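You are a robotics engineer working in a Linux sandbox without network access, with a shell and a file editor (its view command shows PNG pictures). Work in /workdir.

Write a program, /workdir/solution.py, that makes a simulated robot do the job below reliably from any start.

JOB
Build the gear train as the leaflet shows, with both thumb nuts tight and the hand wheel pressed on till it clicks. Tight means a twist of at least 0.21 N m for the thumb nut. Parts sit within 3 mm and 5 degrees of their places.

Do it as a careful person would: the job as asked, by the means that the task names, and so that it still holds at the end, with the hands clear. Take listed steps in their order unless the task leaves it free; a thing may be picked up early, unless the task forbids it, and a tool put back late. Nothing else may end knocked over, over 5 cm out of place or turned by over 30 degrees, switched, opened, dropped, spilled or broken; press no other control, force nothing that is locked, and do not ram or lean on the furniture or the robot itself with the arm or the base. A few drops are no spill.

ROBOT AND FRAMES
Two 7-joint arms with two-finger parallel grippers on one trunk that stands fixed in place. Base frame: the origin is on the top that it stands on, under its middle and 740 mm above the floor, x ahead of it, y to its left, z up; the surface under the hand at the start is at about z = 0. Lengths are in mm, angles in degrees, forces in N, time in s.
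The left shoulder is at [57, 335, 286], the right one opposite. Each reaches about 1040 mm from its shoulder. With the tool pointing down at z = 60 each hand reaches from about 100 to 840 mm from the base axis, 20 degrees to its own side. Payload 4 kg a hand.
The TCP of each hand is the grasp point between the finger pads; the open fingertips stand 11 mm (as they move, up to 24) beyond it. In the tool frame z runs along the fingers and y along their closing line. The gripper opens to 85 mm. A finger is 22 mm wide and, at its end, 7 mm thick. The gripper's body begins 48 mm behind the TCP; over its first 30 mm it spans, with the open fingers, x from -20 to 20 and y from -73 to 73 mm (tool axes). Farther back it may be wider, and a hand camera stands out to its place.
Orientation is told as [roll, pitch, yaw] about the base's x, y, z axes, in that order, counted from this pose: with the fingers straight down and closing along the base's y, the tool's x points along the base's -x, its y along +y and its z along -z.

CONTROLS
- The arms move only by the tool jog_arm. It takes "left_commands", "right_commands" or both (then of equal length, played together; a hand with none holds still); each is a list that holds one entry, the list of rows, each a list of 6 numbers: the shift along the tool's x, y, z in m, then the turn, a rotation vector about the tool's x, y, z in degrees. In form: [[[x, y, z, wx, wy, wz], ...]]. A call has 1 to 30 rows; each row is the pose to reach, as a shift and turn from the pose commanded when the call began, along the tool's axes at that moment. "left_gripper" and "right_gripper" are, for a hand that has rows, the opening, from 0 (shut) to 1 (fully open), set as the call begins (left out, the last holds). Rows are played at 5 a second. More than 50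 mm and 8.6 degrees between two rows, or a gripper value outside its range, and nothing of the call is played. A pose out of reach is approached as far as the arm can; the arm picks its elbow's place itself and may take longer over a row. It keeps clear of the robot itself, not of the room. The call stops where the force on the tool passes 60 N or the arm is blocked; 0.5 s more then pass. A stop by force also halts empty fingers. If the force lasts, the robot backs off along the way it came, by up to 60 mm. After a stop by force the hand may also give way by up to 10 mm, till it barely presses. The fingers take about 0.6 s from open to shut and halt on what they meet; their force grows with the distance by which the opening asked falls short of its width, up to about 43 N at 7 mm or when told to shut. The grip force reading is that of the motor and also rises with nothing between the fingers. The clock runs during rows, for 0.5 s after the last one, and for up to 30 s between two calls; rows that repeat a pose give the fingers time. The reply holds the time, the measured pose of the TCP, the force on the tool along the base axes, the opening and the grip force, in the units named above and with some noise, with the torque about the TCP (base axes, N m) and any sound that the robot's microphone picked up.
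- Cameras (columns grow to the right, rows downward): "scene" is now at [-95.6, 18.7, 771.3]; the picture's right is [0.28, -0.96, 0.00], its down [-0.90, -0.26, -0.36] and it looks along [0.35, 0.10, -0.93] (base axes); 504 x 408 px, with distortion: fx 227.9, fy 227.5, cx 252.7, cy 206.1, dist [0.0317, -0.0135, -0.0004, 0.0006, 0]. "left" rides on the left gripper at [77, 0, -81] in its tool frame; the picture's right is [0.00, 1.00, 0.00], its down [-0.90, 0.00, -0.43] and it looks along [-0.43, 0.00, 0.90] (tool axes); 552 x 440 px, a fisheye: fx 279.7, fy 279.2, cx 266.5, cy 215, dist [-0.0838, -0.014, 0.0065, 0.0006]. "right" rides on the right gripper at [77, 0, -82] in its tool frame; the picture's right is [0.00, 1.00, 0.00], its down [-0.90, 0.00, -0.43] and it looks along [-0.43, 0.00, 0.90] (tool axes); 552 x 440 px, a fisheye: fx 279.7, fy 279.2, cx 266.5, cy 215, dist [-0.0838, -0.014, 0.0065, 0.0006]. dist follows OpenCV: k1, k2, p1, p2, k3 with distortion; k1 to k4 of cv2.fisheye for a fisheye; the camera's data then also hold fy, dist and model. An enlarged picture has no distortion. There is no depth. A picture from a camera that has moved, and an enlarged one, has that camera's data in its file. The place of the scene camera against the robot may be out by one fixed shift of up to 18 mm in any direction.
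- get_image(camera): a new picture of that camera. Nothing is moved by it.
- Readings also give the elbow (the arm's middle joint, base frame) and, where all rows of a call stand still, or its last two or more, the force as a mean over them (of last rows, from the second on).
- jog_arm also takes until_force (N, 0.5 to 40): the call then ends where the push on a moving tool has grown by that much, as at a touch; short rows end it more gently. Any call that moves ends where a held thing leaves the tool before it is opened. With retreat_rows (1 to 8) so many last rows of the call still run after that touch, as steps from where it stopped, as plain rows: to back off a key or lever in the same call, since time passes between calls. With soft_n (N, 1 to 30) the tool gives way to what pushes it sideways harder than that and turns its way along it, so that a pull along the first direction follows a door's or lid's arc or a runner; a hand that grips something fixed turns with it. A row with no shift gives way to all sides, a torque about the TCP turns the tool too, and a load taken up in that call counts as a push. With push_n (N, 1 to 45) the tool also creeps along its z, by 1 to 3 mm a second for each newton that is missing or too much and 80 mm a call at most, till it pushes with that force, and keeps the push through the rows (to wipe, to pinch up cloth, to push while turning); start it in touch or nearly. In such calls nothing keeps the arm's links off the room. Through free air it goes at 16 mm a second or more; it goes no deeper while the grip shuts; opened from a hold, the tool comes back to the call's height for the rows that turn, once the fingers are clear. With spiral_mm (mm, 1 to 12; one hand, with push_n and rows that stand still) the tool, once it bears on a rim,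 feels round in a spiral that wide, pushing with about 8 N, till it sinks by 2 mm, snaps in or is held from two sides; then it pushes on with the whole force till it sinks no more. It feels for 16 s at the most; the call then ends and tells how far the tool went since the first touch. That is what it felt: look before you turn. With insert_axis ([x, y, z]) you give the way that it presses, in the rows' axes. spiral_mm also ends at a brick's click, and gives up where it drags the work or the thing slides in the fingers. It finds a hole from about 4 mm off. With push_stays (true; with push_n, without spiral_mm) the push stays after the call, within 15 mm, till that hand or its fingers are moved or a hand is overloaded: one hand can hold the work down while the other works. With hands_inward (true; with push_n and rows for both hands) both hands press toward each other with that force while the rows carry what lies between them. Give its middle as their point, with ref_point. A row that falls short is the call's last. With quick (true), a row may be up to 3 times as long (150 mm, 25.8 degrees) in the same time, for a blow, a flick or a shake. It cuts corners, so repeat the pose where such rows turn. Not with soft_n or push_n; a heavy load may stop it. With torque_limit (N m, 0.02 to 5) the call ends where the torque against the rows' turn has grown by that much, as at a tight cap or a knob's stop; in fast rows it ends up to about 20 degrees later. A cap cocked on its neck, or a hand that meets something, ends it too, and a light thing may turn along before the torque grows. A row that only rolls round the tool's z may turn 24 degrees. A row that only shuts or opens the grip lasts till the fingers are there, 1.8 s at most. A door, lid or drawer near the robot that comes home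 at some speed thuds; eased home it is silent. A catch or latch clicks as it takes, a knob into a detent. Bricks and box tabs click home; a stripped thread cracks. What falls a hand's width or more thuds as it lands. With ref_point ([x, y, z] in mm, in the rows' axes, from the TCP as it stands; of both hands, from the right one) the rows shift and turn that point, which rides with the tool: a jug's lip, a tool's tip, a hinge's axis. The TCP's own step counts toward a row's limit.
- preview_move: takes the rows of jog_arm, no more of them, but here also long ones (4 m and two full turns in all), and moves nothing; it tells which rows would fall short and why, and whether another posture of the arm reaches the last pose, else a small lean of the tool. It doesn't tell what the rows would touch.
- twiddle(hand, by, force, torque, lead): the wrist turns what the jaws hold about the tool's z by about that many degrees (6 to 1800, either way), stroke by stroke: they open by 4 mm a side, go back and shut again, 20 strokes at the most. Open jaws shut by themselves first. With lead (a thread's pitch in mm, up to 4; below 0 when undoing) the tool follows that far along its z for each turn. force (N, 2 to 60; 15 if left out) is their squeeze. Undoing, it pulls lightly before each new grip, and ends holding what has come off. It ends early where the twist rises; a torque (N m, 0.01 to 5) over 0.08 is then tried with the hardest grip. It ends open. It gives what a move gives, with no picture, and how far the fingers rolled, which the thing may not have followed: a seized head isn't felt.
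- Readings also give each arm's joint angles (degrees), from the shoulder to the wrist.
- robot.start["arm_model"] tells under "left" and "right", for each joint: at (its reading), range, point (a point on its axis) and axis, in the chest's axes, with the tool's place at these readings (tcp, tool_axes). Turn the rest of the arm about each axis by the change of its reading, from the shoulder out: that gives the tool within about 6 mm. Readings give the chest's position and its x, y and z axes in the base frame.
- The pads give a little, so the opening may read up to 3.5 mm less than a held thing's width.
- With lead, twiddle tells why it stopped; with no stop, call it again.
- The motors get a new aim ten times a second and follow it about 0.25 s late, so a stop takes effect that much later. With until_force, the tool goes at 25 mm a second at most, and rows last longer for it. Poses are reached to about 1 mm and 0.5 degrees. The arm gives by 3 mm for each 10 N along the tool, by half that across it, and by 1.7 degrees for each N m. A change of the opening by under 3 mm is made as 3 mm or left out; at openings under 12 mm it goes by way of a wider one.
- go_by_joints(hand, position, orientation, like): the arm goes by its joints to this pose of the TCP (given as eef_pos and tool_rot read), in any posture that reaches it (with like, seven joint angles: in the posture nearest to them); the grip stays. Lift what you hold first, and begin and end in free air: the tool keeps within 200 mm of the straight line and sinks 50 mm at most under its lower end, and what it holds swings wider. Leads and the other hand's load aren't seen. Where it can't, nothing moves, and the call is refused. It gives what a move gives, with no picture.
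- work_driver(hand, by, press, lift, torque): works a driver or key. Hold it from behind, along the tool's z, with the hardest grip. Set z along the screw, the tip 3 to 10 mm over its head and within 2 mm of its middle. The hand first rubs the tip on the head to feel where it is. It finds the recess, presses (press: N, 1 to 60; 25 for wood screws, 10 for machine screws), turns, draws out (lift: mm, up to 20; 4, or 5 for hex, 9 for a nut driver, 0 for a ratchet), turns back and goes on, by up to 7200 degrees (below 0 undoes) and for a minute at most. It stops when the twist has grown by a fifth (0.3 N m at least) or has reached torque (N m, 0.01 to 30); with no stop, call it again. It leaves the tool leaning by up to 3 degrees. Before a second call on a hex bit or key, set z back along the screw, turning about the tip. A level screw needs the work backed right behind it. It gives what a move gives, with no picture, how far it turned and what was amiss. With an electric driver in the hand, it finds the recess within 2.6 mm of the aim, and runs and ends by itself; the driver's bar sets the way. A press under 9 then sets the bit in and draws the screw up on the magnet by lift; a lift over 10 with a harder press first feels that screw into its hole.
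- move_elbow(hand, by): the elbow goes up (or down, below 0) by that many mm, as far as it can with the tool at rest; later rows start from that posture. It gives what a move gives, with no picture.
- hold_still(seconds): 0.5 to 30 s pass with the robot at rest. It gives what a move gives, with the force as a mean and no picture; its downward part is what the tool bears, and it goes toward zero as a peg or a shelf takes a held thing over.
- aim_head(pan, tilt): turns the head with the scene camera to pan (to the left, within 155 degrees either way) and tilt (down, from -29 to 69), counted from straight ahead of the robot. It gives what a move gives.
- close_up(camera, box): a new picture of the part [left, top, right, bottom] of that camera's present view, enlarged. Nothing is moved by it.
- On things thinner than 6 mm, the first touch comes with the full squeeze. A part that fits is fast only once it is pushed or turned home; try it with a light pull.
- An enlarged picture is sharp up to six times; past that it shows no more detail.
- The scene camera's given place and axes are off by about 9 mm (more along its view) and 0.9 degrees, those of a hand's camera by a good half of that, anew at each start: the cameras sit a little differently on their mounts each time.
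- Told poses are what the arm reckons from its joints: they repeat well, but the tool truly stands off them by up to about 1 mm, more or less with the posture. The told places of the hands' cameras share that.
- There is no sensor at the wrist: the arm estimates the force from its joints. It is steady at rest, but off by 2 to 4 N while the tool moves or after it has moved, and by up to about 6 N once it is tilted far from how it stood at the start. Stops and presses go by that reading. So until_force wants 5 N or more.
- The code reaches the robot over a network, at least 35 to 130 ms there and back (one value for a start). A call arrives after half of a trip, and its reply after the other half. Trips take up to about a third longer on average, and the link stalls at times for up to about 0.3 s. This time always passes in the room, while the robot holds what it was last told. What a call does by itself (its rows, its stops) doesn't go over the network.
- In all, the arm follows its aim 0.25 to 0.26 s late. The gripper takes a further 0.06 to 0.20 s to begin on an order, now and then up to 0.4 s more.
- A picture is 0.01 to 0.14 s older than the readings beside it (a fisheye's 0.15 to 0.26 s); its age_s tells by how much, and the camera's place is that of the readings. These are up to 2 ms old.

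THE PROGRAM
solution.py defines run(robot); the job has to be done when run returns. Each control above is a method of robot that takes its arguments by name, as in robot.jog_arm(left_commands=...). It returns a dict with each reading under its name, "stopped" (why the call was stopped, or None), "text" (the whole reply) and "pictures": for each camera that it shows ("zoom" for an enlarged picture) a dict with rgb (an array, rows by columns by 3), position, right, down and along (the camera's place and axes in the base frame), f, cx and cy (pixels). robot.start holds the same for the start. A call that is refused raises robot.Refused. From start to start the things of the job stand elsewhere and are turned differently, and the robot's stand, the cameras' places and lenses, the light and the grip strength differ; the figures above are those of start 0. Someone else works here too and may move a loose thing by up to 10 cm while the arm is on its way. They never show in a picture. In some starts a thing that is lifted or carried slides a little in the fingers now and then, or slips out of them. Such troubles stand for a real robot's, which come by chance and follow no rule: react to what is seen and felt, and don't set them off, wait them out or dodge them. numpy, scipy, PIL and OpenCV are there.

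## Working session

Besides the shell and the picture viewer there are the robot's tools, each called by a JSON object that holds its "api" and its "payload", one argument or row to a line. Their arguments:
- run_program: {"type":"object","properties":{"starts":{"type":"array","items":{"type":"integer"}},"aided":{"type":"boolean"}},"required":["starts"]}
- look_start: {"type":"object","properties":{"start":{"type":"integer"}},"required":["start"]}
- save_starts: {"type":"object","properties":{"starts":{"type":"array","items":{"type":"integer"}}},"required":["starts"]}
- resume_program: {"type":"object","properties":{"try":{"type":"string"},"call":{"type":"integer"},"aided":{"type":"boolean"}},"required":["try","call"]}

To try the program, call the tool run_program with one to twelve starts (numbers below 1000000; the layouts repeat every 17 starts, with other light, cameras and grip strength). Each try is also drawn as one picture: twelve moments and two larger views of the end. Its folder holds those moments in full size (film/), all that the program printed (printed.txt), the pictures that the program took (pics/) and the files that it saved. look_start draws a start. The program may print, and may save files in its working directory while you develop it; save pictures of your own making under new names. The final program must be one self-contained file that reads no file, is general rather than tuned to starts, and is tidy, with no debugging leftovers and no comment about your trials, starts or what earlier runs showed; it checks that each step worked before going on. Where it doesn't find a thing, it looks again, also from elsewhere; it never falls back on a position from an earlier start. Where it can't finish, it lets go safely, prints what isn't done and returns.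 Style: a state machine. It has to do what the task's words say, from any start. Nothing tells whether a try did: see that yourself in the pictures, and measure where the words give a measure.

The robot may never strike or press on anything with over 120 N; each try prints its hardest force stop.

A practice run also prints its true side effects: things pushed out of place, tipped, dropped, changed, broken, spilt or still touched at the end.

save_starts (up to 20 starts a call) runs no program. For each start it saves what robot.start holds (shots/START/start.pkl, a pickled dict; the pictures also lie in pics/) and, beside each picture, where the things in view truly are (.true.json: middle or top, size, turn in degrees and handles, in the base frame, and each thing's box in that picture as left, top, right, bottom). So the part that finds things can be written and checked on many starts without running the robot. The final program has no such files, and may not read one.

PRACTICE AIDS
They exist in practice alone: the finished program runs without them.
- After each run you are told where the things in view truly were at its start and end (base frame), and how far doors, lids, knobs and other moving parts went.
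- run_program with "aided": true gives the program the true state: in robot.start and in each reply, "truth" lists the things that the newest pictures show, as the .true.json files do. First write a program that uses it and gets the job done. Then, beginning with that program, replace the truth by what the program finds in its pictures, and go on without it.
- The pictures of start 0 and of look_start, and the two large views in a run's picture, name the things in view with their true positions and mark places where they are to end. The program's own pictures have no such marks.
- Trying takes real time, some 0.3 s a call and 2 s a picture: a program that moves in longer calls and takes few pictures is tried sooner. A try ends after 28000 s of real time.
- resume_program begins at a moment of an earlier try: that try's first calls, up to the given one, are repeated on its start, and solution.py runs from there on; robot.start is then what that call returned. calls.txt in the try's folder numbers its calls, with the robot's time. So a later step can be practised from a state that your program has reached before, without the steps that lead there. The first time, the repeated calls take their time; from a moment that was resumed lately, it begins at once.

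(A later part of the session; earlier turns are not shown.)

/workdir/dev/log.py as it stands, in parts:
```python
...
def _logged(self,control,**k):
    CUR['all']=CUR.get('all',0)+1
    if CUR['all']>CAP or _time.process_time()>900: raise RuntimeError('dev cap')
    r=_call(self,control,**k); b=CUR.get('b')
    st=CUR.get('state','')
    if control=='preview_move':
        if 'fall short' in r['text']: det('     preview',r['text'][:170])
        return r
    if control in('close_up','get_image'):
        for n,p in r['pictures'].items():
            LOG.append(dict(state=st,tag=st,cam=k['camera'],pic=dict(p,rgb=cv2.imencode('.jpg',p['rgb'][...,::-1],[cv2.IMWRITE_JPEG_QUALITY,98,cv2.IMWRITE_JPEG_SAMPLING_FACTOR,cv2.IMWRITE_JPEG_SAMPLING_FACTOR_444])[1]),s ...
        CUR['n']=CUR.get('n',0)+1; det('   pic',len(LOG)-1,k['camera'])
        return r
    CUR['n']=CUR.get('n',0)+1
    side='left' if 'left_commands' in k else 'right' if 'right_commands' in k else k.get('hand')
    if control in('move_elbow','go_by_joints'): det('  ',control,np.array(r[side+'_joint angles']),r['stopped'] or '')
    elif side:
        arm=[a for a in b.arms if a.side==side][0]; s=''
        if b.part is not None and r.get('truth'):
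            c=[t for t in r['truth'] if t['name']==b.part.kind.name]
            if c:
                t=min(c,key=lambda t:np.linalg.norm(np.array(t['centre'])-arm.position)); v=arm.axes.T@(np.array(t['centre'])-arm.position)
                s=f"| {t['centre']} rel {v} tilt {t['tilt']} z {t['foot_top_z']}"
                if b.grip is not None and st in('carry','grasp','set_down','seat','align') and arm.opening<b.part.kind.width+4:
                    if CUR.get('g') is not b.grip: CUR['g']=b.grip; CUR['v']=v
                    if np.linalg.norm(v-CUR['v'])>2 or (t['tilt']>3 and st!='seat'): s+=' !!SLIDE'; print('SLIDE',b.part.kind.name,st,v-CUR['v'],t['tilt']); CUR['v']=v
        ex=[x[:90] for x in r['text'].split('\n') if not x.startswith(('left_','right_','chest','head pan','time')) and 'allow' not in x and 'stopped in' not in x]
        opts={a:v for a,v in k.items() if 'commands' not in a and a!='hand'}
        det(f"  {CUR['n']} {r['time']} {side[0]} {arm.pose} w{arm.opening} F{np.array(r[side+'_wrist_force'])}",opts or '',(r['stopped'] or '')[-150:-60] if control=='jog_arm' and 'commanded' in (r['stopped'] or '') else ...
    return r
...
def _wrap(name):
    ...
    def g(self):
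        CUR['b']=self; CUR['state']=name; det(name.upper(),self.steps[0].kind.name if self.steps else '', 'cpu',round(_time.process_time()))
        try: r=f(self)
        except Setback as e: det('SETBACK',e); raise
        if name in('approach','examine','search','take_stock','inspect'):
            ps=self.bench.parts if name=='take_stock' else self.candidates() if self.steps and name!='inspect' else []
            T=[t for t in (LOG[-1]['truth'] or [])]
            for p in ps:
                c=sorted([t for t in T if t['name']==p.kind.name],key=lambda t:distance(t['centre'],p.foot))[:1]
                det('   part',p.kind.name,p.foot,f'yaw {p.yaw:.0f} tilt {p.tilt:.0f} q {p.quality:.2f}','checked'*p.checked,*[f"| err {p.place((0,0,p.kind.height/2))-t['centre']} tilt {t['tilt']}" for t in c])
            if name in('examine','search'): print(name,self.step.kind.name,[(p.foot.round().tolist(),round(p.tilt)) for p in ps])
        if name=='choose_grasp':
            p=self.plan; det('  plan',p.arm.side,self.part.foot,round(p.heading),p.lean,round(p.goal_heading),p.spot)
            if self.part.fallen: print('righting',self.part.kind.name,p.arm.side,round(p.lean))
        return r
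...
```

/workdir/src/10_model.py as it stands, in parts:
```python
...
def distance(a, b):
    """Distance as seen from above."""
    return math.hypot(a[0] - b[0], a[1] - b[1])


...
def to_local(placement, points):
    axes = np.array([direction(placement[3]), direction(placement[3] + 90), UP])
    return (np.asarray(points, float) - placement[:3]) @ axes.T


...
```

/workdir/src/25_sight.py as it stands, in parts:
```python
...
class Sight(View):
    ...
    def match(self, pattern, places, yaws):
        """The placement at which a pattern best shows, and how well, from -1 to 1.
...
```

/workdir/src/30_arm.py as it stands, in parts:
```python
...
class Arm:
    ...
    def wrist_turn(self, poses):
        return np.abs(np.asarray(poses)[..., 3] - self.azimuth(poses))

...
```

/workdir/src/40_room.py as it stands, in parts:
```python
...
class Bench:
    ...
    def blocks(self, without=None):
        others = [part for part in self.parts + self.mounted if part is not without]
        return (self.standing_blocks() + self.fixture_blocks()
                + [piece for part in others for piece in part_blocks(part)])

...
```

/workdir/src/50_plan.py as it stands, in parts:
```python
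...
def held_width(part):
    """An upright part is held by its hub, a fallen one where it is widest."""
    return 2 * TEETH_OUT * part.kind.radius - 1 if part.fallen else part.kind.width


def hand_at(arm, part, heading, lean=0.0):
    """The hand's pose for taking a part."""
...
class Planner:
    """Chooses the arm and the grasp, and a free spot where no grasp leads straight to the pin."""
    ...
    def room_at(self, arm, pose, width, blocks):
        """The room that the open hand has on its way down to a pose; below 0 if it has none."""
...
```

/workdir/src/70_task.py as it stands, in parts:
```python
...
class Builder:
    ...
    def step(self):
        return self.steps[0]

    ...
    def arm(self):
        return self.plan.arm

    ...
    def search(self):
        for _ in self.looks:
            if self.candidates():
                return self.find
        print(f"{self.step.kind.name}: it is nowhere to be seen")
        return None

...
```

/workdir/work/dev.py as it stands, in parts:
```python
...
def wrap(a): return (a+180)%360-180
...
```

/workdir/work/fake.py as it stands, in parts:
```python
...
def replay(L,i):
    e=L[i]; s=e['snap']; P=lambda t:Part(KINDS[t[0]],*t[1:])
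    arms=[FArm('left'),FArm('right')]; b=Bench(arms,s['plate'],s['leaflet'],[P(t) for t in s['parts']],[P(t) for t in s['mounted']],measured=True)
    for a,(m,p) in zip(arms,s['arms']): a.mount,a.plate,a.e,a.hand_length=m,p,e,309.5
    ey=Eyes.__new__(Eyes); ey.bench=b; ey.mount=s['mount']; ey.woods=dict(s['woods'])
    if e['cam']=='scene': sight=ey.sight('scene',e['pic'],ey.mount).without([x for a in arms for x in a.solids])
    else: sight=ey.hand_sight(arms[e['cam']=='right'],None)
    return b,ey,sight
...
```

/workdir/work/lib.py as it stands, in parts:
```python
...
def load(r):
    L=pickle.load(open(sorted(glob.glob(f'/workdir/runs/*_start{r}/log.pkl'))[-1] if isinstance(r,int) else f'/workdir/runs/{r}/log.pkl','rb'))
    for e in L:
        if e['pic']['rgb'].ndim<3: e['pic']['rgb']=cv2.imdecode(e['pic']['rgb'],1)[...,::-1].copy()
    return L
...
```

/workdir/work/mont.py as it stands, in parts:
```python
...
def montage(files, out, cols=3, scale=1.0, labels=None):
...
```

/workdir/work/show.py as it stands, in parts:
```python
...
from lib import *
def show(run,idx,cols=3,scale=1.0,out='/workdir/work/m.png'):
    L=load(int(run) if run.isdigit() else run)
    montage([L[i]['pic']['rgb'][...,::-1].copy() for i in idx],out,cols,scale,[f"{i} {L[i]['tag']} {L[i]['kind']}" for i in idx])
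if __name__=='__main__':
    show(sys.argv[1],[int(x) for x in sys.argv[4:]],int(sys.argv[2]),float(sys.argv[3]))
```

{"api": "run_program", "payload": {
  "starts": [123,124,125,127,128,131,133,135],
  "aided": true
}}

```text
start 123: the program ran to its end; ended at 1337 s after 1079 calls; force stops 0; side effects: none; picture: runs/022_start123/film.png
truly, at the start (base frame, mm): red gear middle [162.0, -274.0, 20.0], turned -42.0 degrees; yellow gear middle [89.0, 84.0, 20.0], turned -88.0 degrees; green gear middle [197.0, -17.0, 15.0], turned 115.0 degrees; short spacer middle [26.0, -138.0, 5.0], turned 18.0 degrees; blue pinion middle [181.0, -183.0, 32.0], turned -146.0 degrees; long pillar middle [518.0, -190.0, 21.0], turned -30.0 degrees; long pillar middle [342.0, -377.0, 21.0], turned 58.0 degrees; bearing bridge middle [361.0, -134.0, 19.0], turned -45.0 degrees; thumb nut middle [451.0, -156.0, 8.0], turned -128.0 degrees; thumb nut middle [411.0, -451.0, 8.0], turned 109.0 degrees; hand wheel middle [579.0, -322.0, 11.0], turned 165.0 degrees; leaflet middle [501.0, 6.0, 133.0], turned -45.0 degrees; cordless heat gun power switch middle [738.0, 199.0, 195.0], turned to -12.0 degrees (shut -12.0, open 12.0)
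truly, at the end (base frame, mm): red gear middle [262.0, -156.0, 32.0], turned -11.0 degrees; yellow gear middle [288.0, -182.0, 32.0], turned 141.0 degrees; green gear middle [313.0, -207.0, 37.0], turned 163.0 degrees; short spacer middle [313.0, -207.0, 17.0], turned 161.0 degrees; blue pinion middle [339.0, -232.0, 44.0], turned -49.0 degrees; long pillar middle [231.0, -125.0, 31.0], turned -135.0 degrees; long pillar middle [264.0, -301.0, 8.0], turned 165.0 degrees; bearing bridge middle [361.0, -134.0, 19.0], turned -45.0 degrees; thumb nut middle [451.0, -156.0, 8.0], turned -128.0 degrees; thumb nut middle [411.0, -451.0, 8.0], turned 109.0 degrees; hand wheel middle [579.0, -322.0, 11.0], turned 165.0 degrees
truly, parts that move: cordless heat gun power switch turns from -12 (shut) to 12 (open) degrees: -12 at the start, -12 to -12 on the way, -12 at the end
 long pillar [([289.0, -371.0, 10.0], 91)]
righting long pillar right -36
SLIDE long pillar grasp [0. 0. 0.] 90
DROP long pillar at [ 130. -101.  127.]
examine long pillar [([343.0, -305.0, 19.0], 89)]
righting long pillar right -4
search long pillar [([357.0, -285.0, 10.0], 0)]
examine long pillar [([343.0, -305.0, 19.0], 89)]
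righting long pillar right -4
search long pillar [([342.0, -302.0, 19.0], 90)]
examine long pillar [([343.0, -305.0, 19.0], 89)]
righting long pillar right -4
search long pillar [([343.0, -305.0, 19.0], 90)]
examine long pillar [([343.0, -305.0, 19.0], 89)]
righting long pillar right -4
search long pillar [([343.0, -304.0, 19.0], 90)]
examine long pillar [([343.0, -305.0, 19.0], 89)]
righting long pillar right -4
search long pillar [([340.0, -307.0, 19.0], 90)]
examine long pillar [([343.0, -305.0, 19.0], 88)]
righting long pillar right -4
search long pillar [([343.0, -305.0, 19.0], 90)]
examine long pillar [([343.0, -305.0, 19.0], 89)]
righting long pillar right -4
search long pillar [([342.0, -304.0, 19.0], 90)]
examine long pillar [([343.0, -305.0, 19.0], 89)]
righting long pillar right -4
search long pillar [([346.0, -306.0, 19.0], 90)]
examine long pillar [([343.0, -305.0, 19.0], 89)]
righting long pillar right -4
search long pillar [([344.0, -305.0, 19.0], 90)]
examine long pillar [([343.0, -305.0, 19.0], 89)]
righting long pillar right -4
search long pillar [([420.0, -205.0, 9.0], 90), ([342.0, -307.0, 19.0], 90), ([321.0, -123.0, 9.0], 90)]
examine long pillar [([420.0, -205.0, 9.0], 90), ([321.0, -123.0, 9.0], 90), ([343.0, -305.0, 19.0], 89)]
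righting long pillar right -4
examine long pillar []
search long pillar [([343.0, -306.0, 19.0], 90)]
examine long pillar [([367.0, -269.0, 20.0], 91)]
righting long pillar right -12
SLIDE long pillar grasp [0. 0. 0.] 90
SLIDE long pillar carry [-0.9  0.3  0.6] 43
SLIDE long pillar carry [ 0.6 -0.8 -0. ] 22
SLIDE long pillar set_down [0.2 0.7 0.1] 22
SLIDE long pillar set_down [-0.7 -0.1 -0.8] 22
examine long pillar [([334.0, -131.0, 9.0], 90), ([260.0, -316.0, 9.0], 87)]
righting long pillar right 56
SLIDE long pillar grasp [0. 0. 0.] 90
SLIDE long pillar carry [-0.   0.4 -0.3] 89
SLIDE long pillar set_down [-0.1  0.   0.1] 89
SLIDE long pillar set_down [-0.3  0.4  0.2] 90
examine long pillar [([334.0, -131.0, 9.0], 90), ([269.0, -280.0, 9.0], 91)]
righting long pillar left -8
FAILED long pillar
Not done: long pillar, bearing bridge, thumb nut, thumb nut, hand wheel
calls 758 cpu 48

start 124: the program ran to its end; ended at 1045 s after 823 calls; force stops 0; side effects: none; picture: runs/022_start124/film.png
truly, at the start (base frame, mm): red gear middle [225.0, 259.0, 20.0], turned 138.0 degrees; yellow gear middle [111.0, 8.0, 20.0], turned -75.0 degrees; green gear middle [180.0, 93.0, 15.0], turned 11.0 degrees; short spacer middle [188.0, -6.0, 5.0], turned 22.0 degrees; blue pinion middle [494.0, -470.0, 32.0], turned 149.0 degrees; long pillar middle [461.0, -84.0, 21.0], turned 92.0 degrees; long pillar middle [526.0, -210.0, 21.0], turned -161.0 degrees; bearing bridge middle [361.0, -64.0, 19.0], turned -45.0 degrees; thumb nut middle [497.0, -135.0, 8.0], turned 6.0 degrees; thumb nut middle [289.0, -270.0, 8.0], turned -140.0 degrees; hand wheel middle [246.0, -221.0, 11.0], turned 92.0 degrees; leaflet middle [540.0, 28.0, 133.0], turned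 -44.0 degrees; cordless heat gun power switch middle [738.0, 270.0, 195.0], turned to -12.0 degrees (shut -12.0, open 12.0)
truly, at the end (base frame, mm): red gear middle [262.0, -85.0, 32.0], turned -160.0 degrees; yellow gear middle [288.0, -111.0, 32.0], turned -104.0 degrees; green gear middle [313.0, -136.0, 37.0], turned -108.0 degrees; short spacer middle [313.0, -136.0, 17.0], turned 162.0 degrees; blue pinion middle [339.0, -162.0, 44.0], turned -78.0 degrees; long pillar middle [231.0, -54.0, 31.0], turned 165.0 degrees; long pillar middle [369.0, -193.0, 31.0], turned -91.0 degrees; bearing bridge middle [345.0, -66.0, 19.0], turned -38.0 degrees; thumb nut middle [497.0, -135.0, 8.0], turned 6.0 degrees; thumb nut middle [289.0, -270.0, 8.0], turned -140.0 degrees; hand wheel middle [246.0, -221.0, 11.0], turned 92.0 degrees
truly, parts that move: cordless heat gun power switch turns from -12 (shut) to 12 (open) degrees: -12 at the start, -12 to -12 on the way, -12 at the end
DROP yellow gear at [-201.  -30.  145.]
examine yellow gear [([166.0, -51.0, 31.0], 129)]
righting yellow gear left 56
examine yellow gear [([137.0, -135.0, 0.0], 0)]
search short spacer [([189.0, 9.0, -0.0], 0)]
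DROP short spacer at [-156.   14.  123.]
examine short spacer [([166.0, -32.0, 8.0], 91)]
righting short spacer left 0
SLIDE short spacer grasp [0. 0. 0.] 90
SLIDE short spacer carry [-0.6 -1.1  0.1] 50
SLIDE short spacer set_down [ 0.2 -0.   0.1] 50
SLIDE short spacer set_down [-0.   0.8  0.4] 50
examine short spacer [([133.0, -130.0, 0.0], 0)]
DROP blue pinion at [284. -50. 164.]
examine blue pinion [([399.0, -322.0, 24.0], 106)]
righting blue pinion right -12
examine blue pinion [([358.0, -301.0, 23.0], 106)]
righting blue pinion right -36
examine blue pinion [([387.0, -381.0, 0.0], 0)]
DROP long pillar at [147.  39. 137.]
examine long pillar [([382.0, -289.0, 9.0], 89)]
righting long pillar right -36
SLIDE long pillar grasp [0. 0. 0.] 90
SLIDE long pillar carry [ 0.1 -0.7 -0.6] 179
SLIDE long pillar set_down [-0.1 -0.1 -0.1] 179
SLIDE long pillar set_down [-0.1  0.7 -0.3] 179
examine long pillar [([365.0, -358.0, 0.0], 0)]
SLIDE long pillar grasp [0. 0. 0.] 180
SLIDE long pillar carry [-0.9  0.   0. ] 180
SLIDE long pillar align [ 0.5 -0.5 -0. ] 180
DROP bearing bridge at [ -0.  17. 119.]
examine bearing bridge [([344.0, -65.0, 18.0], -1)]
bearing bridge: no arm can take the bearing bridge
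bearing bridge: no arm can take the bearing bridge
bearing bridge: no arm can take the bearing bridge
bearing bridge: no arm can take the bearing bridge
bearing bridge: no arm can take the bearing bridge
bearing bridge: no arm can take the bearing bridge
bearing bridge: no arm can take the bearing bridge
FAILED bearing bridge
Not done: bearing bridge, thumb nut, thumb nut, hand wheel
calls 594 cpu 37

start 125: the program ran to its end; ended at 792 s after 596 calls; force stops 0; side effects: none; picture: runs/022_start125/film.png
truly, at the start (base frame, mm): red gear middle [170.0, 12.0, 20.0], turned -139.0 degrees; yellow gear middle [136.0, 109.0, 20.0], turned -8.0 degrees; green gear middle [112.0, -138.0, 15.0], turned 133.0 degrees; short spacer middle [295.0, 3.0, 5.0], turned 40.0 degrees; blue pinion middle [419.0, -112.0, 32.0], turned 53.0 degrees; long pillar middle [287.0, -352.0, 21.0], turned 14.0 degrees; long pillar middle [502.0, -244.0, 21.0], turned 163.0 degrees; bearing bridge middle [361.0, -134.0, 19.0], turned -45.0 degrees; thumb nut middle [376.0, -324.0, 8.0], turned -39.0 degrees; thumb nut middle [198.0, -261.0, 8.0], turned -158.0 degrees; hand wheel middle [445.0, -514.0, 11.0], turned 26.0 degrees; leaflet middle [501.0, 6.0, 133.0], turned -45.0 degrees; cordless heat gun power switch middle [738.0, 199.0, 195.0], turned to -12.0 degrees (shut -12.0, open 12.0)
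truly, at the end (base frame, mm): red gear middle [262.0, -156.0, 32.0], turned -112.0 degrees; yellow gear middle [288.0, -182.0, 32.0], turned -129.0 degrees; green gear middle [313.0, -207.0, 37.0], turned 161.0 degrees; short spacer middle [313.0, -207.0, 17.0], turned 160.0 degrees; blue pinion middle [327.0, -55.0, 12.0], turned 45.0 degrees; long pillar middle [220.0, -275.0, 8.0], turned -58.0 degrees; long pillar middle [231.0, -125.0, 31.0], turned -72.0 degrees; bearing bridge middle [360.0, -135.0, 19.0], turned -43.0 degrees; thumb nut middle [376.0, -324.0, 8.0], turned -39.0 degrees; thumb nut middle [198.0, -260.0, 8.0], turned -159.0 degrees; hand wheel middle [445.0, -514.0, 11.0], turned 26.0 degrees
truly, parts that move: cordless heat gun power switch turns from -12 (shut) to 12 (open) degrees: -12 at the start, -12 to -12 on the way, -12 at the end
DROP red gear at [-201.   41.  136.]
examine red gear [([192.0, -26.0, 0.0], 0)]
DROP short spacer at [-100.   98.  124.]
examine short spacer [([247.0, 21.0, 7.0], 90)]
righting short spacer left 16
SLIDE short spacer grasp [0. 0. 0.] 90
SLIDE short spacer carry [-0.3  0.7 -0.6] 34
SLIDE short spacer set_down [-0.4 -0.   0. ] 34
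SLIDE short spacer set_down [ 0.5 -0.2 -0.1] 34
examine short spacer [([196.0, -3.0, 0.0], 0)]
DROP green gear at [-156.  -87.  144.]
examine green gear [([130.0, -133.0, 0.0], 0)]
DROP blue pinion at [ 32. 106. 164.]
examine blue pinion [([297.0, -49.0, 24.0], 107)]
blue pinion: no arm can take the blue pinion
blue pinion: no arm can take the blue pinion
blue pinion: no arm can take the blue pinion
blue pinion: no arm can take the blue pinion
blue pinion: no arm can take the blue pinion
blue pinion: no arm can take the blue pinion
blue pinion: no arm can take the blue pinion
FAILED blue pinion
examine long pillar [([502.0, -245.0, -0.0], 0), ([287.0, -352.0, 0.0], 0)]
DROP long pillar at [  62. -118.  138.]
examine long pillar [([201.0, -284.0, 9.0], 90), ([502.0, -244.0, 0.0], 0)]
examine long pillar [([238.0, -264.0, 11.0], 93)]
long pillar: no arm can take the long pillar
long pillar: no arm can take the long pillar
long pillar: no arm can take the long pillar
long pillar: no arm can take the long pillar
long pillar: no arm can take the long pillar
long pillar: no arm can take the long pillar
long pillar: no arm can take the long pillar
long pillar: no arm can take the long pillar
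FAILED long pillar
Not done: long pillar, bearing bridge, thumb nut, thumb nut, hand wheel
calls 506 cpu 42

start 127: the program ran to its end; ended at 1113 s after 790 calls; force stops 0; side effects: none; picture: runs/022_start127/film.png
truly, at the start (base frame, mm): red gear middle [467.0, 246.0, 20.0], turned -90.0 degrees; yellow gear middle [352.0, 276.0, 20.0], turned 71.0 degrees; green gear middle [164.0, 104.0, 15.0], turned 132.0 degrees; short spacer middle [649.0, 197.0, 5.0], turned 16.0 degrees; blue pinion middle [208.0, 150.0, 32.0], turned -31.0 degrees; long pillar middle [26.0, -81.0, 21.0], turned 120.0 degrees; long pillar middle [131.0, 26.0, 21.0], turned -67.0 degrees; bearing bridge middle [361.0, 64.0, 19.0], turned -135.0 degrees; thumb nut middle [241.0, -138.0, 8.0], turned -116.0 degrees; thumb nut middle [290.0, -89.0, 8.0], turned -94.0 degrees; hand wheel middle [30.0, -206.0, 11.0], turned 131.0 degrees; leaflet middle [506.0, -79.0, 133.0], turned -136.0 degrees; cordless heat gun power switch middle [694.0, -314.0, 195.0], turned to -12.0 degrees (shut -12.0, open 12.0)
truly, at the end (base frame, mm): red gear middle [339.0, 162.0, 32.0], turned -29.0 degrees; yellow gear middle [313.0, 137.0, 32.0], turned 116.0 degrees; green gear middle [288.0, 111.0, 37.0], turned 88.0 degrees; short spacer middle [288.0, 111.0, 17.0], turned -35.0 degrees; blue pinion middle [262.0, 86.0, 44.0], turned -61.0 degrees; long pillar middle [55.0, -108.0, 8.0], turned 164.0 degrees; long pillar middle [370.0, 194.0, 31.0], turned -113.0 degrees; bearing bridge middle [361.0, 64.0, 19.0], turned -135.0 degrees; thumb nut middle [241.0, -138.0, 8.0], turned -116.0 degrees; thumb nut middle [290.0, -89.0, 8.0], turned -94.0 degrees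; hand wheel middle [30.0, -206.0, 11.0], turned 131.0 degrees; filament spool middle [283.0, -735.0, 33.0], turned 45.0 degrees
truly, parts that move: cordless heat gun power switch turns from -12 (shut) to 12 (open) degrees: -12 at the start, -12 to -12 on the way, -12 at the end
examine yellow gear [([351.0, 277.0, 0.0], 0)]
search yellow gear [([353.0, 333.0, 0.0], 0)]
yellow gear: the left arm was stopped in row 4 (left hand): the held thing left the tool
examine yellow gear [([349.0, 305.0, 0.0], 0)]
DROP short spacer at [-280.  187.  124.]
examine short spacer [([520.0, 147.0, 7.0], 90)]
righting short spacer left 52
SLIDE short spacer grasp [0. 0. 0.] 90
examine short spacer [([489.0, 182.0, 0.0], 0)]
DROP long pillar at [114. -37. 138.]
examine long pillar [([161.0, -0.0, 9.0], 90)]
examine long pillar [([162.0, -1.0, 9.0], 90)]
righting long pillar left 12
SLIDE long pillar grasp [0. 0. 0.] 90
SLIDE long pillar carry [0.4 0.  0.6] 142
SLIDE long pillar set_down [ 0.1 -0.1 -0. ] 142
SLIDE long pillar set_down [ 0.1  0.1 -0.4] 142
examine long pillar [([131.0, 122.0, 11.0], 92)]
righting long pillar right -16
SLIDE long pillar grasp [0. 0. 0.] 90
SLIDE long pillar carry [ 0.5 -0.2 -0.5] 139
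SLIDE long pillar carry [ 0.2  0.2 -0. ] 162
SLIDE long pillar set_down [-0.1  0.1 -0.3] 162
SLIDE long pillar set_down [-0.1 -0.2 -0.1] 162
examine long pillar [([133.0, 123.0, 0.0], 0)]
SLIDE long pillar grasp [0. 0. 0.] 180
SLIDE long pillar carry [ 0.5  0.7 -0.4] 180
SLIDE long pillar align [ 0.  -0.5  0.7] 180
SLIDE long pillar align [-0.  -0.1 -0.2] 180
SLIDE long pillar align [-0.1  0.2  0.2] 180
search long pillar [([26.0, -78.0, 0.0], 0)]
DROP long pillar at [309. -22. 139.]
examine long pillar []
search long pillar [([48.0, -126.0, 9.0], 90)]
examine long pillar []
search long pillar [([49.0, -129.0, 9.0], 90)]
examine long pillar []
search long pillar [([50.0, -129.0, 9.0], 90)]
examine long pillar []
search long pillar [([50.0, -129.0, 9.0], 90)]
examine long pillar []
search long pillar [([58.0, -92.0, -0.0], 0)]
examine long pillar []
search long pillar [([52.0, -128.0, 9.0], 90)]
examine long pillar []
search long pillar [([50.0, -125.0, 9.0], 90)]
examine long pillar []
search long pillar [([321.0, 48.0, 9.0], 90)]
examine long pillar []
long pillar: it is nowhere to be seen
search long pillar []
FAILED long pillar
Not done: long pillar, bearing bridge, thumb nut, thumb nut, hand wheel
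calls 583 cpu 36

start 128: the program ran to its end; ended at 869 s after 636 calls; force stops 0; side effects: none; picture: runs/022_start128/film.png
truly, at the start (base frame, mm): red gear middle [158.0, 223.0, 20.0], turned -38.0 degrees; yellow gear middle [384.0, 184.0, 20.0], turned 23.0 degrees; green gear middle [477.0, 246.0, 15.0], turned 128.0 degrees; short spacer middle [289.0, 264.0, 5.0], turned 56.0 degrees; blue pinion middle [179.0, 160.0, 32.0], turned 38.0 degrees; long pillar middle [272.0, -106.0, 21.0], turned -38.0 degrees; long pillar middle [185.0, -149.0, 21.0], turned 96.0 degrees; bearing bridge middle [290.0, -7.0, 19.0], turned -135.0 degrees; thumb nut middle [148.0, -239.0, 8.0], turned -17.0 degrees; thumb nut middle [-3.0, -268.0, 8.0], turned -29.0 degrees; hand wheel middle [64.0, 62.0, 11.0], turned -118.0 degrees; leaflet middle [436.0, -129.0, 133.0], turned -133.0 degrees
truly, at the end (base frame, mm): red gear middle [268.0, 91.0, 32.0], turned 112.0 degrees; yellow gear middle [243.0, 66.0, 32.0], turned -158.0 degrees; green gear middle [217.0, 40.0, 37.0], turned 19.0 degrees; short spacer middle [217.0, 40.0, 17.0], turned -19.0 degrees; blue pinion middle [192.0, 15.0, 44.0], turned 147.0 degrees; long pillar middle [299.0, 123.0, 31.0], turned -113.0 degrees; long pillar middle [197.0, -115.0, 8.0], turned -128.0 degrees; bearing bridge middle [291.0, -7.0, 19.0], turned -134.0 degrees; thumb nut middle [148.0, -239.0, 8.0], turned -17.0 degrees; thumb nut middle [-3.0, -268.0, 8.0], turned -29.0 degrees; hand wheel middle [64.0, 62.0, 11.0], turned -118.0 degrees; filament spool middle [212.0, -806.0, 33.0], turned 45.0 degrees; build plate middle [404.0, -658.0, 20.0], turned 45.0 degrees
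truly, parts that move: cordless heat gun power switch turns from -12 (shut) to 12 (open) degrees: -12 at the start, -12 to -12 on the way, -12 at the end
DROP red gear at [-63. -95. 136.]
examine red gear [([143.0, 73.0, 0.0], 0)]
DROP yellow gear at [-110.    7.  144.]
examine yellow gear [([531.0, 205.0, 0.0], 0)]
DROP short spacer at [-121.  -71.  124.]
examine short spacer [([269.0, 211.0, 0.0], 0)]
examine blue pinion [([123.0, 180.0, 24.0], 107)]
righting blue pinion right 56
DROP blue pinion at [   7. -183.  126.]
examine blue pinion [([4.0, 167.0, 20.0], 103)]
righting blue pinion right -40
blue pinion: no clear way for the right arm
examine blue pinion [([166.0, 196.0, 1.0], 7)]
SLIDE blue pinion carry [-0.5 -0.4  0.3] 7
SLIDE blue pinion align [ 0.2 -0.5  0. ] 7
SLIDE blue pinion align [-0.6 -0.5 -0. ] 7
DROP long pillar at [146.  70. 137.]
examine long pillar [([214.0, -129.0, 9.0], 90)]
long pillar: no arm can take the long pillar
long pillar: no arm can take the long pillar
long pillar: no arm can take the long pillar
long pillar: no arm can take the long pillar
long pillar: no arm can take the long pillar
long pillar: no arm can take the long pillar
long pillar: no arm can take the long pillar
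FAILED long pillar
Not done: long pillar, bearing bridge, thumb nut, thumb nut, hand wheel
calls 497 cpu 43

start 131: the program ran to its end; ended at 794 s after 559 calls; force stops 0; side effects: none; picture: runs/022_start131/film.png
truly, at the start (base frame, mm): red gear middle [421.0, 345.0, 20.0], turned -49.0 degrees; yellow gear middle [459.0, 427.0, 20.0], turned -180.0 degrees; green gear middle [258.0, 262.0, 15.0], turned 114.0 degrees; short spacer middle [423.0, 266.0, 5.0], turned 136.0 degrees; blue pinion middle [187.0, 177.0, 32.0], turned -10.0 degrees; long pillar middle [102.0, 121.0, 21.0], turned 4.0 degrees; long pillar middle [366.0, -14.0, 21.0], turned -68.0 degrees; bearing bridge middle [361.0, 64.0, 19.0], turned -135.0 degrees; thumb nut middle [432.0, 49.0, 8.0], turned 48.0 degrees; thumb nut middle [283.0, -65.0, 8.0], turned -13.0 degrees; hand wheel middle [113.0, -3.0, 11.0], turned -171.0 degrees; leaflet middle [501.0, -77.0, 133.0], turned -135.0 degrees
truly, at the end (base frame, mm): red gear middle [338.0, 162.0, 32.0], turned -21.0 degrees; yellow gear middle [313.0, 137.0, 32.0], turned -148.0 degrees; green gear middle [288.0, 111.0, 37.0], turned 75.0 degrees; short spacer middle [288.0, 111.0, 17.0], turned -146.0 degrees; blue pinion middle [262.0, 86.0, 44.0], turned -38.0 degrees; long pillar middle [369.0, 193.0, 31.0], turned -41.0 degrees; long pillar middle [430.0, 164.0, 8.0], turned -45.0 degrees; bearing bridge middle [361.0, 63.0, 19.0], turned -135.0 degrees; thumb nut middle [432.0, 49.0, 8.0], turned 48.0 degrees; thumb nut middle [283.0, -65.0, 8.0], turned -13.0 degrees; hand wheel middle [113.0, -3.0, 11.0], turned -171.0 degrees; filament spool middle [283.0, -735.0, 33.0], turned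 45.0 degrees
truly, parts that move: cordless heat gun power switch turns from -12 (shut) to 12 (open) degrees: -12 at the start, -12 to -12 on the way, -12 at the end
DROP red gear at [-151.  -21.  136.]
examine red gear [([395.0, 231.0, 9.0], 0)]
SLIDE red gear grasp [0. 0. 0.] 17
SLIDE red gear carry [-0.5 -0.4 -0. ] 17
SLIDE red gear align [-0.3  0.7  0.2] 17
DROP yellow gear at [-284.  -75.  144.]
examine yellow gear [([454.0, 413.0, 0.0], 0)]
DROP short spacer at [-81.   9. 124.]
examine short spacer [([471.0, 262.0, 0.0], 0)]
DROP green gear at [ -56. -111.  144.]
examine green gear [([275.0, 230.0, 0.0], 0)]
DROP blue pinion at [ 47. -78. 164.]
examine blue pinion [([213.0, 148.0, 0.0], 0)]
DROP long pillar at [ -4.  92. 137.]
examine long pillar [([407.0, 152.0, 9.0], 90), ([102.0, 121.0, 0.0], 0)]
examine long pillar [([408.0, 156.0, 11.0], 92)]
long pillar: no arm can take the long pillar
long pillar: no arm can take the long pillar
long pillar: no arm can take the long pillar
long pillar: no arm can take the long pillar
long pillar: no arm can take the long pillar
long pillar: no arm can take the long pillar
long pillar: no arm can take the long pillar
long pillar: no arm can take the long pillar
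FAILED long pillar
Not done: long pillar, bearing bridge, thumb nut, thumb nut, hand wheel
calls 469 cpu 31

start 133: the program ran to its end; ended at 1028 s after 747 calls; force stops 0; side effects: none; picture: runs/022_start133/film.png
truly, at the start (base frame, mm): red gear middle [148.0, 284.0, 20.0], turned 40.0 degrees; yellow gear middle [565.0, 216.0, 20.0], turned 8.0 degrees; green gear middle [451.0, 285.0, 15.0], turned -26.0 degrees; short spacer middle [467.0, 170.0, 5.0], turned -113.0 degrees; blue pinion middle [77.0, 104.0, 32.0], turned -127.0 degrees; long pillar middle [205.0, 167.0, 21.0], turned -168.0 degrees; long pillar middle [105.0, -154.0, 21.0], turned -116.0 degrees; bearing bridge middle [361.0, 64.0, 19.0], turned -135.0 degrees; thumb nut middle [126.0, 176.0, 8.0], turned -88.0 degrees; thumb nut middle [268.0, 229.0, 8.0], turned 89.0 degrees; hand wheel middle [269.0, -77.0, 11.0], turned 170.0 degrees; leaflet middle [494.0, -91.0, 133.0], turned -134.0 degrees
truly, at the end (base frame, mm): red gear middle [339.0, 162.0, 32.0], turned -6.0 degrees; yellow gear middle [313.0, 136.0, 32.0], turned 39.0 degrees; green gear middle [288.0, 111.0, 35.0], turned 20.0 degrees; short spacer middle [330.0, 75.0, 5.0], turned -177.0 degrees; blue pinion middle [263.0, 85.0, 44.0], turned -174.0 degrees; long pillar middle [231.0, 55.0, 31.0], turned 46.0 degrees; bearing bridge middle [300.0, 124.0, 56.0], turned -135.0 degrees; thumb nut middle [231.0, 54.0, 74.0], turned -118.0 degrees; thumb nut middle [370.0, 193.0, 74.0], turned 59.0 degrees; hand wheel middle [263.0, 85.0, 77.0], turned 170.0 degrees; filament spool middle [283.0, -735.0, 33.0], turned 45.0 degrees
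truly, parts that move: cordless heat gun power switch turns from -12 (shut) to 12 (open) degrees: -12 at the start, -12 to -12 on the way, -12 at the end
DROP yellow gear at [-217.  106.  144.]
examine yellow gear [([384.0, 258.0, 0.0], 0)]
DROP short spacer at [-48.  34. 124.]
examine short spacer [([330.0, 75.0, 5.0], 0)]
short spacer: no arm can take the short spacer
short spacer: no arm can take the short spacer
short spacer: no arm can take the short spacer
short spacer: no arm can take the short spacer
short spacer: no arm can take the short spacer
short spacer: no arm can take the short spacer
short spacer: no arm can take the short spacer
FAILED short spacer
examine green gear [([452.0, 285.0, 0.0], 0)]
DROP blue pinion at [ 147. -116.  165.]
examine blue pinion [([115.0, 95.0, 0.0], 0)]
DROP long pillar at [-38. -43. 137.]
examine long pillar [([268.0, 264.0, 9.0], 90), ([105.0, -154.0, 0.0], 0)]
examine long pillar [([270.0, 265.0, 9.0], 88)]
righting long pillar right -8
SLIDE long pillar grasp [0. 0. 0.] 90
DROP long pillar at [ -93. -154.  128.]
examine long pillar [([332.0, 444.0, 9.0], 87)]
righting long pillar left -36
SLIDE long pillar grasp [0. 0. 0.] 90
SLIDE long pillar carry [-0.4  0.8  0.4] 177
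SLIDE long pillar set_down [ 0.8 -0.8 -0.7] 177
SLIDE long pillar set_down [-0.3  0.8  0.3] 177
examine long pillar [([364.0, 399.0, 0.0], 0)]
SLIDE long pillar grasp [0. 0. 0.] 180
SLIDE long pillar carry [0.1 0.1 0.1] 180
SLIDE long pillar carry [-0.3  0.6  0.1] 180
SLIDE long pillar align [-0.4 -0.4  0. ] 180
examine bearing bridge [([257.0, 292.0, 1.0], 1)]
calls 627 cpu 38

start 135: the program ran to its end; ended at 1276 s after 858 calls; force stops 0; side effects: none; picture: runs/022_start135/film.png
truly, at the start (base frame, mm): red gear middle [636.0, 251.0, 20.0], turned -102.0 degrees; yellow gear middle [438.0, 333.0, 20.0], turned -88.0 degrees; green gear middle [499.0, 444.0, 15.0], turned 156.0 degrees; short spacer middle [290.0, 376.0, 5.0], turned 7.0 degrees; blue pinion middle [84.0, 133.0, 32.0], turned -97.0 degrees; long pillar middle [481.0, 156.0, 21.0], turned -33.0 degrees; long pillar middle [187.0, -160.0, 21.0], turned 135.0 degrees; bearing bridge middle [361.0, 134.0, 19.0], turned -135.0 degrees; thumb nut middle [177.0, 253.0, 8.0], turned 148.0 degrees; thumb nut middle [235.0, -35.0, 8.0], turned 49.0 degrees; hand wheel middle [56.0, -108.0, 11.0], turned 80.0 degrees; leaflet middle [485.0, -27.0, 133.0], turned -136.0 degrees
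truly, at the end (base frame, mm): 
truly, parts that move: cordless heat gun power switch turns from -12 (shut) to 12 (open) degrees: -12 at the start, -12 to -12 on the way, -12 at the end
short spacer [([244.0, 460.0, 0.0], 0)]
examine short spacer [([259.0, 323.0, 0.0], 0)]
DROP green gear at [-280.  -23.  144.]
examine green gear [([452.0, 401.0, 0.0], 0)]
DROP blue pinion at [102. -37. 164.]
examine blue pinion [([191.0, 133.0, 22.0], 105)]
righting blue pinion right 36
examine blue pinion [([83.0, 101.0, 23.0], 106)]
righting blue pinion right -8
examine blue pinion [([125.0, 124.0, 23.0], 106)]
righting blue pinion right -28
examine blue pinion [([97.0, 176.0, 23.0], 106)]
righting blue pinion right 4
examine blue pinion [([110.0, 153.0, 23.0], 106)]
righting blue pinion right -40
examine blue pinion [([109.0, 134.0, 0.0], 0)]
DROP long pillar at [-100.   84.  137.]
examine long pillar [([188.0, -156.0, -0.0], 0), ([463.0, 219.0, 9.0], 85)]
examine long pillar [([463.0, 219.0, 9.0], 85), ([188.0, -160.0, 0.0], 0)]
righting long pillar left -32
SLIDE long pillar grasp [0. 0. 0.] 90
DROP long pillar at [-168.  108.  126.]
examine long pillar [([498.0, 249.0, 9.0], 89)]
righting long pillar left 24
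SLIDE long pillar grasp [0. 0. 0.] 90
SLIDE long pillar carry [ 0.8  1.1 -0.1] 26
SLIDE long pillar set_down [0.3 0.3 0.8] 26
SLIDE long pillar set_down [-0.4 -0.6 -0.4] 25
examine long pillar [([448.0, 295.0, 9.0], 80)]
righting long pillar left -32
SLIDE long pillar grasp [0. 0. 0.] 90
SLIDE long pillar carry [-1.   0.5 -0.1] 170
SLIDE long pillar set_down [-0.1 -0.2 -0.4] 170
SLIDE long pillar set_down [0.5 0.9 0.2] 170
long pillar: it did not reach the table
SLIDE long pillar carry [-0.1 -1.  -0.4] 170
SLIDE long pillar set_down [-0.1 -0.1 -0. ] 170
SLIDE long pillar set_down [0.8 0.2 0.1] 170
long pillar: it did not reach the table
SLIDE long pillar carry [-0.8 -0.4  0. ] 170
SLIDE long pillar set_down [0.1 0.8 0.2] 170
SLIDE long pillar set_down [ 0.2 -0.4 -0.8] 170
long pillar: it did not reach the table
SLIDE long pillar carry [-0.1  0.2 -0.1] 170
SLIDE long pillar set_down [0.3 0.6 0.9] 170
SLIDE long pillar set_down [-0.  -0.4 -0.7] 170
long pillar: it did not reach the table
SLIDE long pillar carry [-0.9 -0.7  0.2] 170
SLIDE long pillar set_down [0.2 0.2 0.1] 170
SLIDE long pillar set_down [ 0.8  0.  -0.2] 170
long pillar: it did not reach the table
SLIDE long pillar carry [-0.5  0.3  0.3] 170
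SLIDE long pillar set_down [-0.  -0.1 -0. ] 170
SLIDE long pillar set_down [ 0.6 -0.5 -0. ] 170
long pillar: it did not reach the table
FAILED long pillar
Not done: long pillar, bearing bridge, thumb nut, thumb nut, hand wheel
calls 697 cpu 38
```

```bash
cd /workdir
python3 - <<'E'
def sub(f,a,b):
    s=open(f).read(); assert s.count(a)==1,(f,a,s.count(a)); open(f,'w').write(s.replace(a,b))
sub('/workdir/dev/log.py'," or (t['tilt']>3 and st!='seat')","")
sub('/workdir/dev/log.py',"            if name in('examine','search'): print(name,self.step.kind.name,[(p.foot.round().tolist(),round(p.tilt)) for p in ps])\n","            if name in('examine','search'): print(name[0].upper(),end=' ')\n")
sub('/workdir/dev/log.py',"print('righting',self.part.kind.name,p.arm.side,round(p.lean))","print('R',end=' ')")
E
cat > work/t_plan.py <<'E'
from fake import *
import re
def last_pic(r,pat,n=0):
    f=sorted(glob.glob(f'/workdir/runs/*_start{r}/detail.txt'))[-1] if isinstance(r,int) else f'/workdir/runs/{r}/detail.txt'; i=0
    for l in open(f):
        m=re.match(r'   pic (\d+)',l)
        if m: i=int(m[1])
        if re.search(pat,l):
            if n==0: return i
            n-=1
if __name__=='__main__':
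  ims=[];labs=[]
  for r,pat in [(125,'can take the blue'),(125,'can take the long'),(128,'can take the long'),(131,'can take the long'),(133,'can take the short'),(124,'can take the bear')]:
    L=load(r); i=last_pic(r,pat); ims.append(L[i]['pic']['rgb'][...,::-1].copy()); labs.append(f'{r} {i}')
    b,ey,s=replay(L,i+1); t=L[i+1]['snap']['part']; part=[p for p in b.parts if p.kind.name==t[0] and distance(p.foot,t[1])<1][0]
    P=Planner(b); print(r,i,part.kind.name,'local',to_local(b.plate,part.middle),'yaw',wrap(part.yaw-b.plate[3]),'leaflet',to_local(b.leaflet,part.middle))
    for a in b.arms:
        for turn in (0,180):
            out=[]
            for lean in (-40,-20,0,20,40,56):
                pose=hand_at(a,part,part.yaw+turn,lean); out.append(round(max(-99,P.room_at(a,pose,held_width(part),b.blocks(without=part)))))
            print('   ',a.side,round(distance(a.shoulder,part.middle)),'wrist',round(a.wrist_turn(pose)),out)
  montage(ims,'/workdir/work/m.png',3,0.6,labs)
E
cd work; python3 t_plan.py
```

```text
125 81 blue pinion local [-84.29 113.97  16.23] yaw 34.07028704293879 leaflet [-89.25 -76.72  16.23]
    left 471 wrist 46 [-24, -10, -8, -10, -10, -48]
    left 471 wrist 136 [-10, -10, -8, -10, -10, -37]
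    right 386 wrist 60 [-24, -10, -8, -10, -10, -48]
    right 386 wrist 123 [-10, -10, -8, -10, -10, -37]
125 142 long pillar local [  -0.15 -114.03    9.95] yaw -103.7489485119317 leaflet [  -4.89 -304.64    9.95]
    left 631 wrist 75 [-99, -26, -14, -11, -23, -31]
    left 631 wrist 107 [-26, -11, -14, -23, -99, -99]
    right 173 wrist 170 [-99, -99, -99, -99, -99, -99]
    right 173 wrist 11 [-26, -11, -99, -99, -99, -99]
128 97 long pillar local [141.79  95.89   9.18] yaw -83.76963794482722 leaflet [154.87 -95.88   9.18]
    left 471 wrist 147 [-64, -3, -4, -4, -38, -60]
    left 471 wrist 35 [-41, -21, -4, -3, -64, -65]
    right 261 wrist 87 [-64, -3, -4, -4, -38, -60]
    right 261 wrist 99 [-41, -21, -4, -3, -64, -65]
131 107 long pillar local [-120.23   58.5     9.85] yaw 164.80859061201102 leaflet [-117.56 -131.36    9.85]
    left 406 wrist 56 [-9, -10, -10, -13, -21, -22]
    left 406 wrist 128 [-21, -13, -10, -10, -9, -7]
    right 624 wrist 25 [-99, -99, -10, -13, -21, -22]
    right 624 wrist 156 [-99, -99, -99, -99, -99, -99]
133 50 short spacer local [13.88 55.42  9.54] yaw 134.63304284695238 leaflet [  -0.14 -142.44    9.54]
    left 377 wrist 45 [-10, -10, -11, -22, -20, -23]
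    left 377 wrist 138 [-20, -22, -11, -10, -10, -16]
    right 493 wrist 57 [-10, -10, -11, -22, -20, -23]
    right 493 wrist 125 [-20, -22, -11, -10, -10, -16]
124 119 bearing bridge local [-10.79  72.52  20.74] yaw 7.148180496309976 leaflet [ -79.09 -108.84   20.74]
    left 492 wrist 17 [-1, -1, -4, -7, -10, -99]
    left 492 wrist 164 [-99, -99, -99, -99, -99, -99]
    right 394 wrist 83 [-1, -1, -4, -7, -10, -20]
    right 394 wrist 101 [-10, -7, -4, -1, -1, -2]
```

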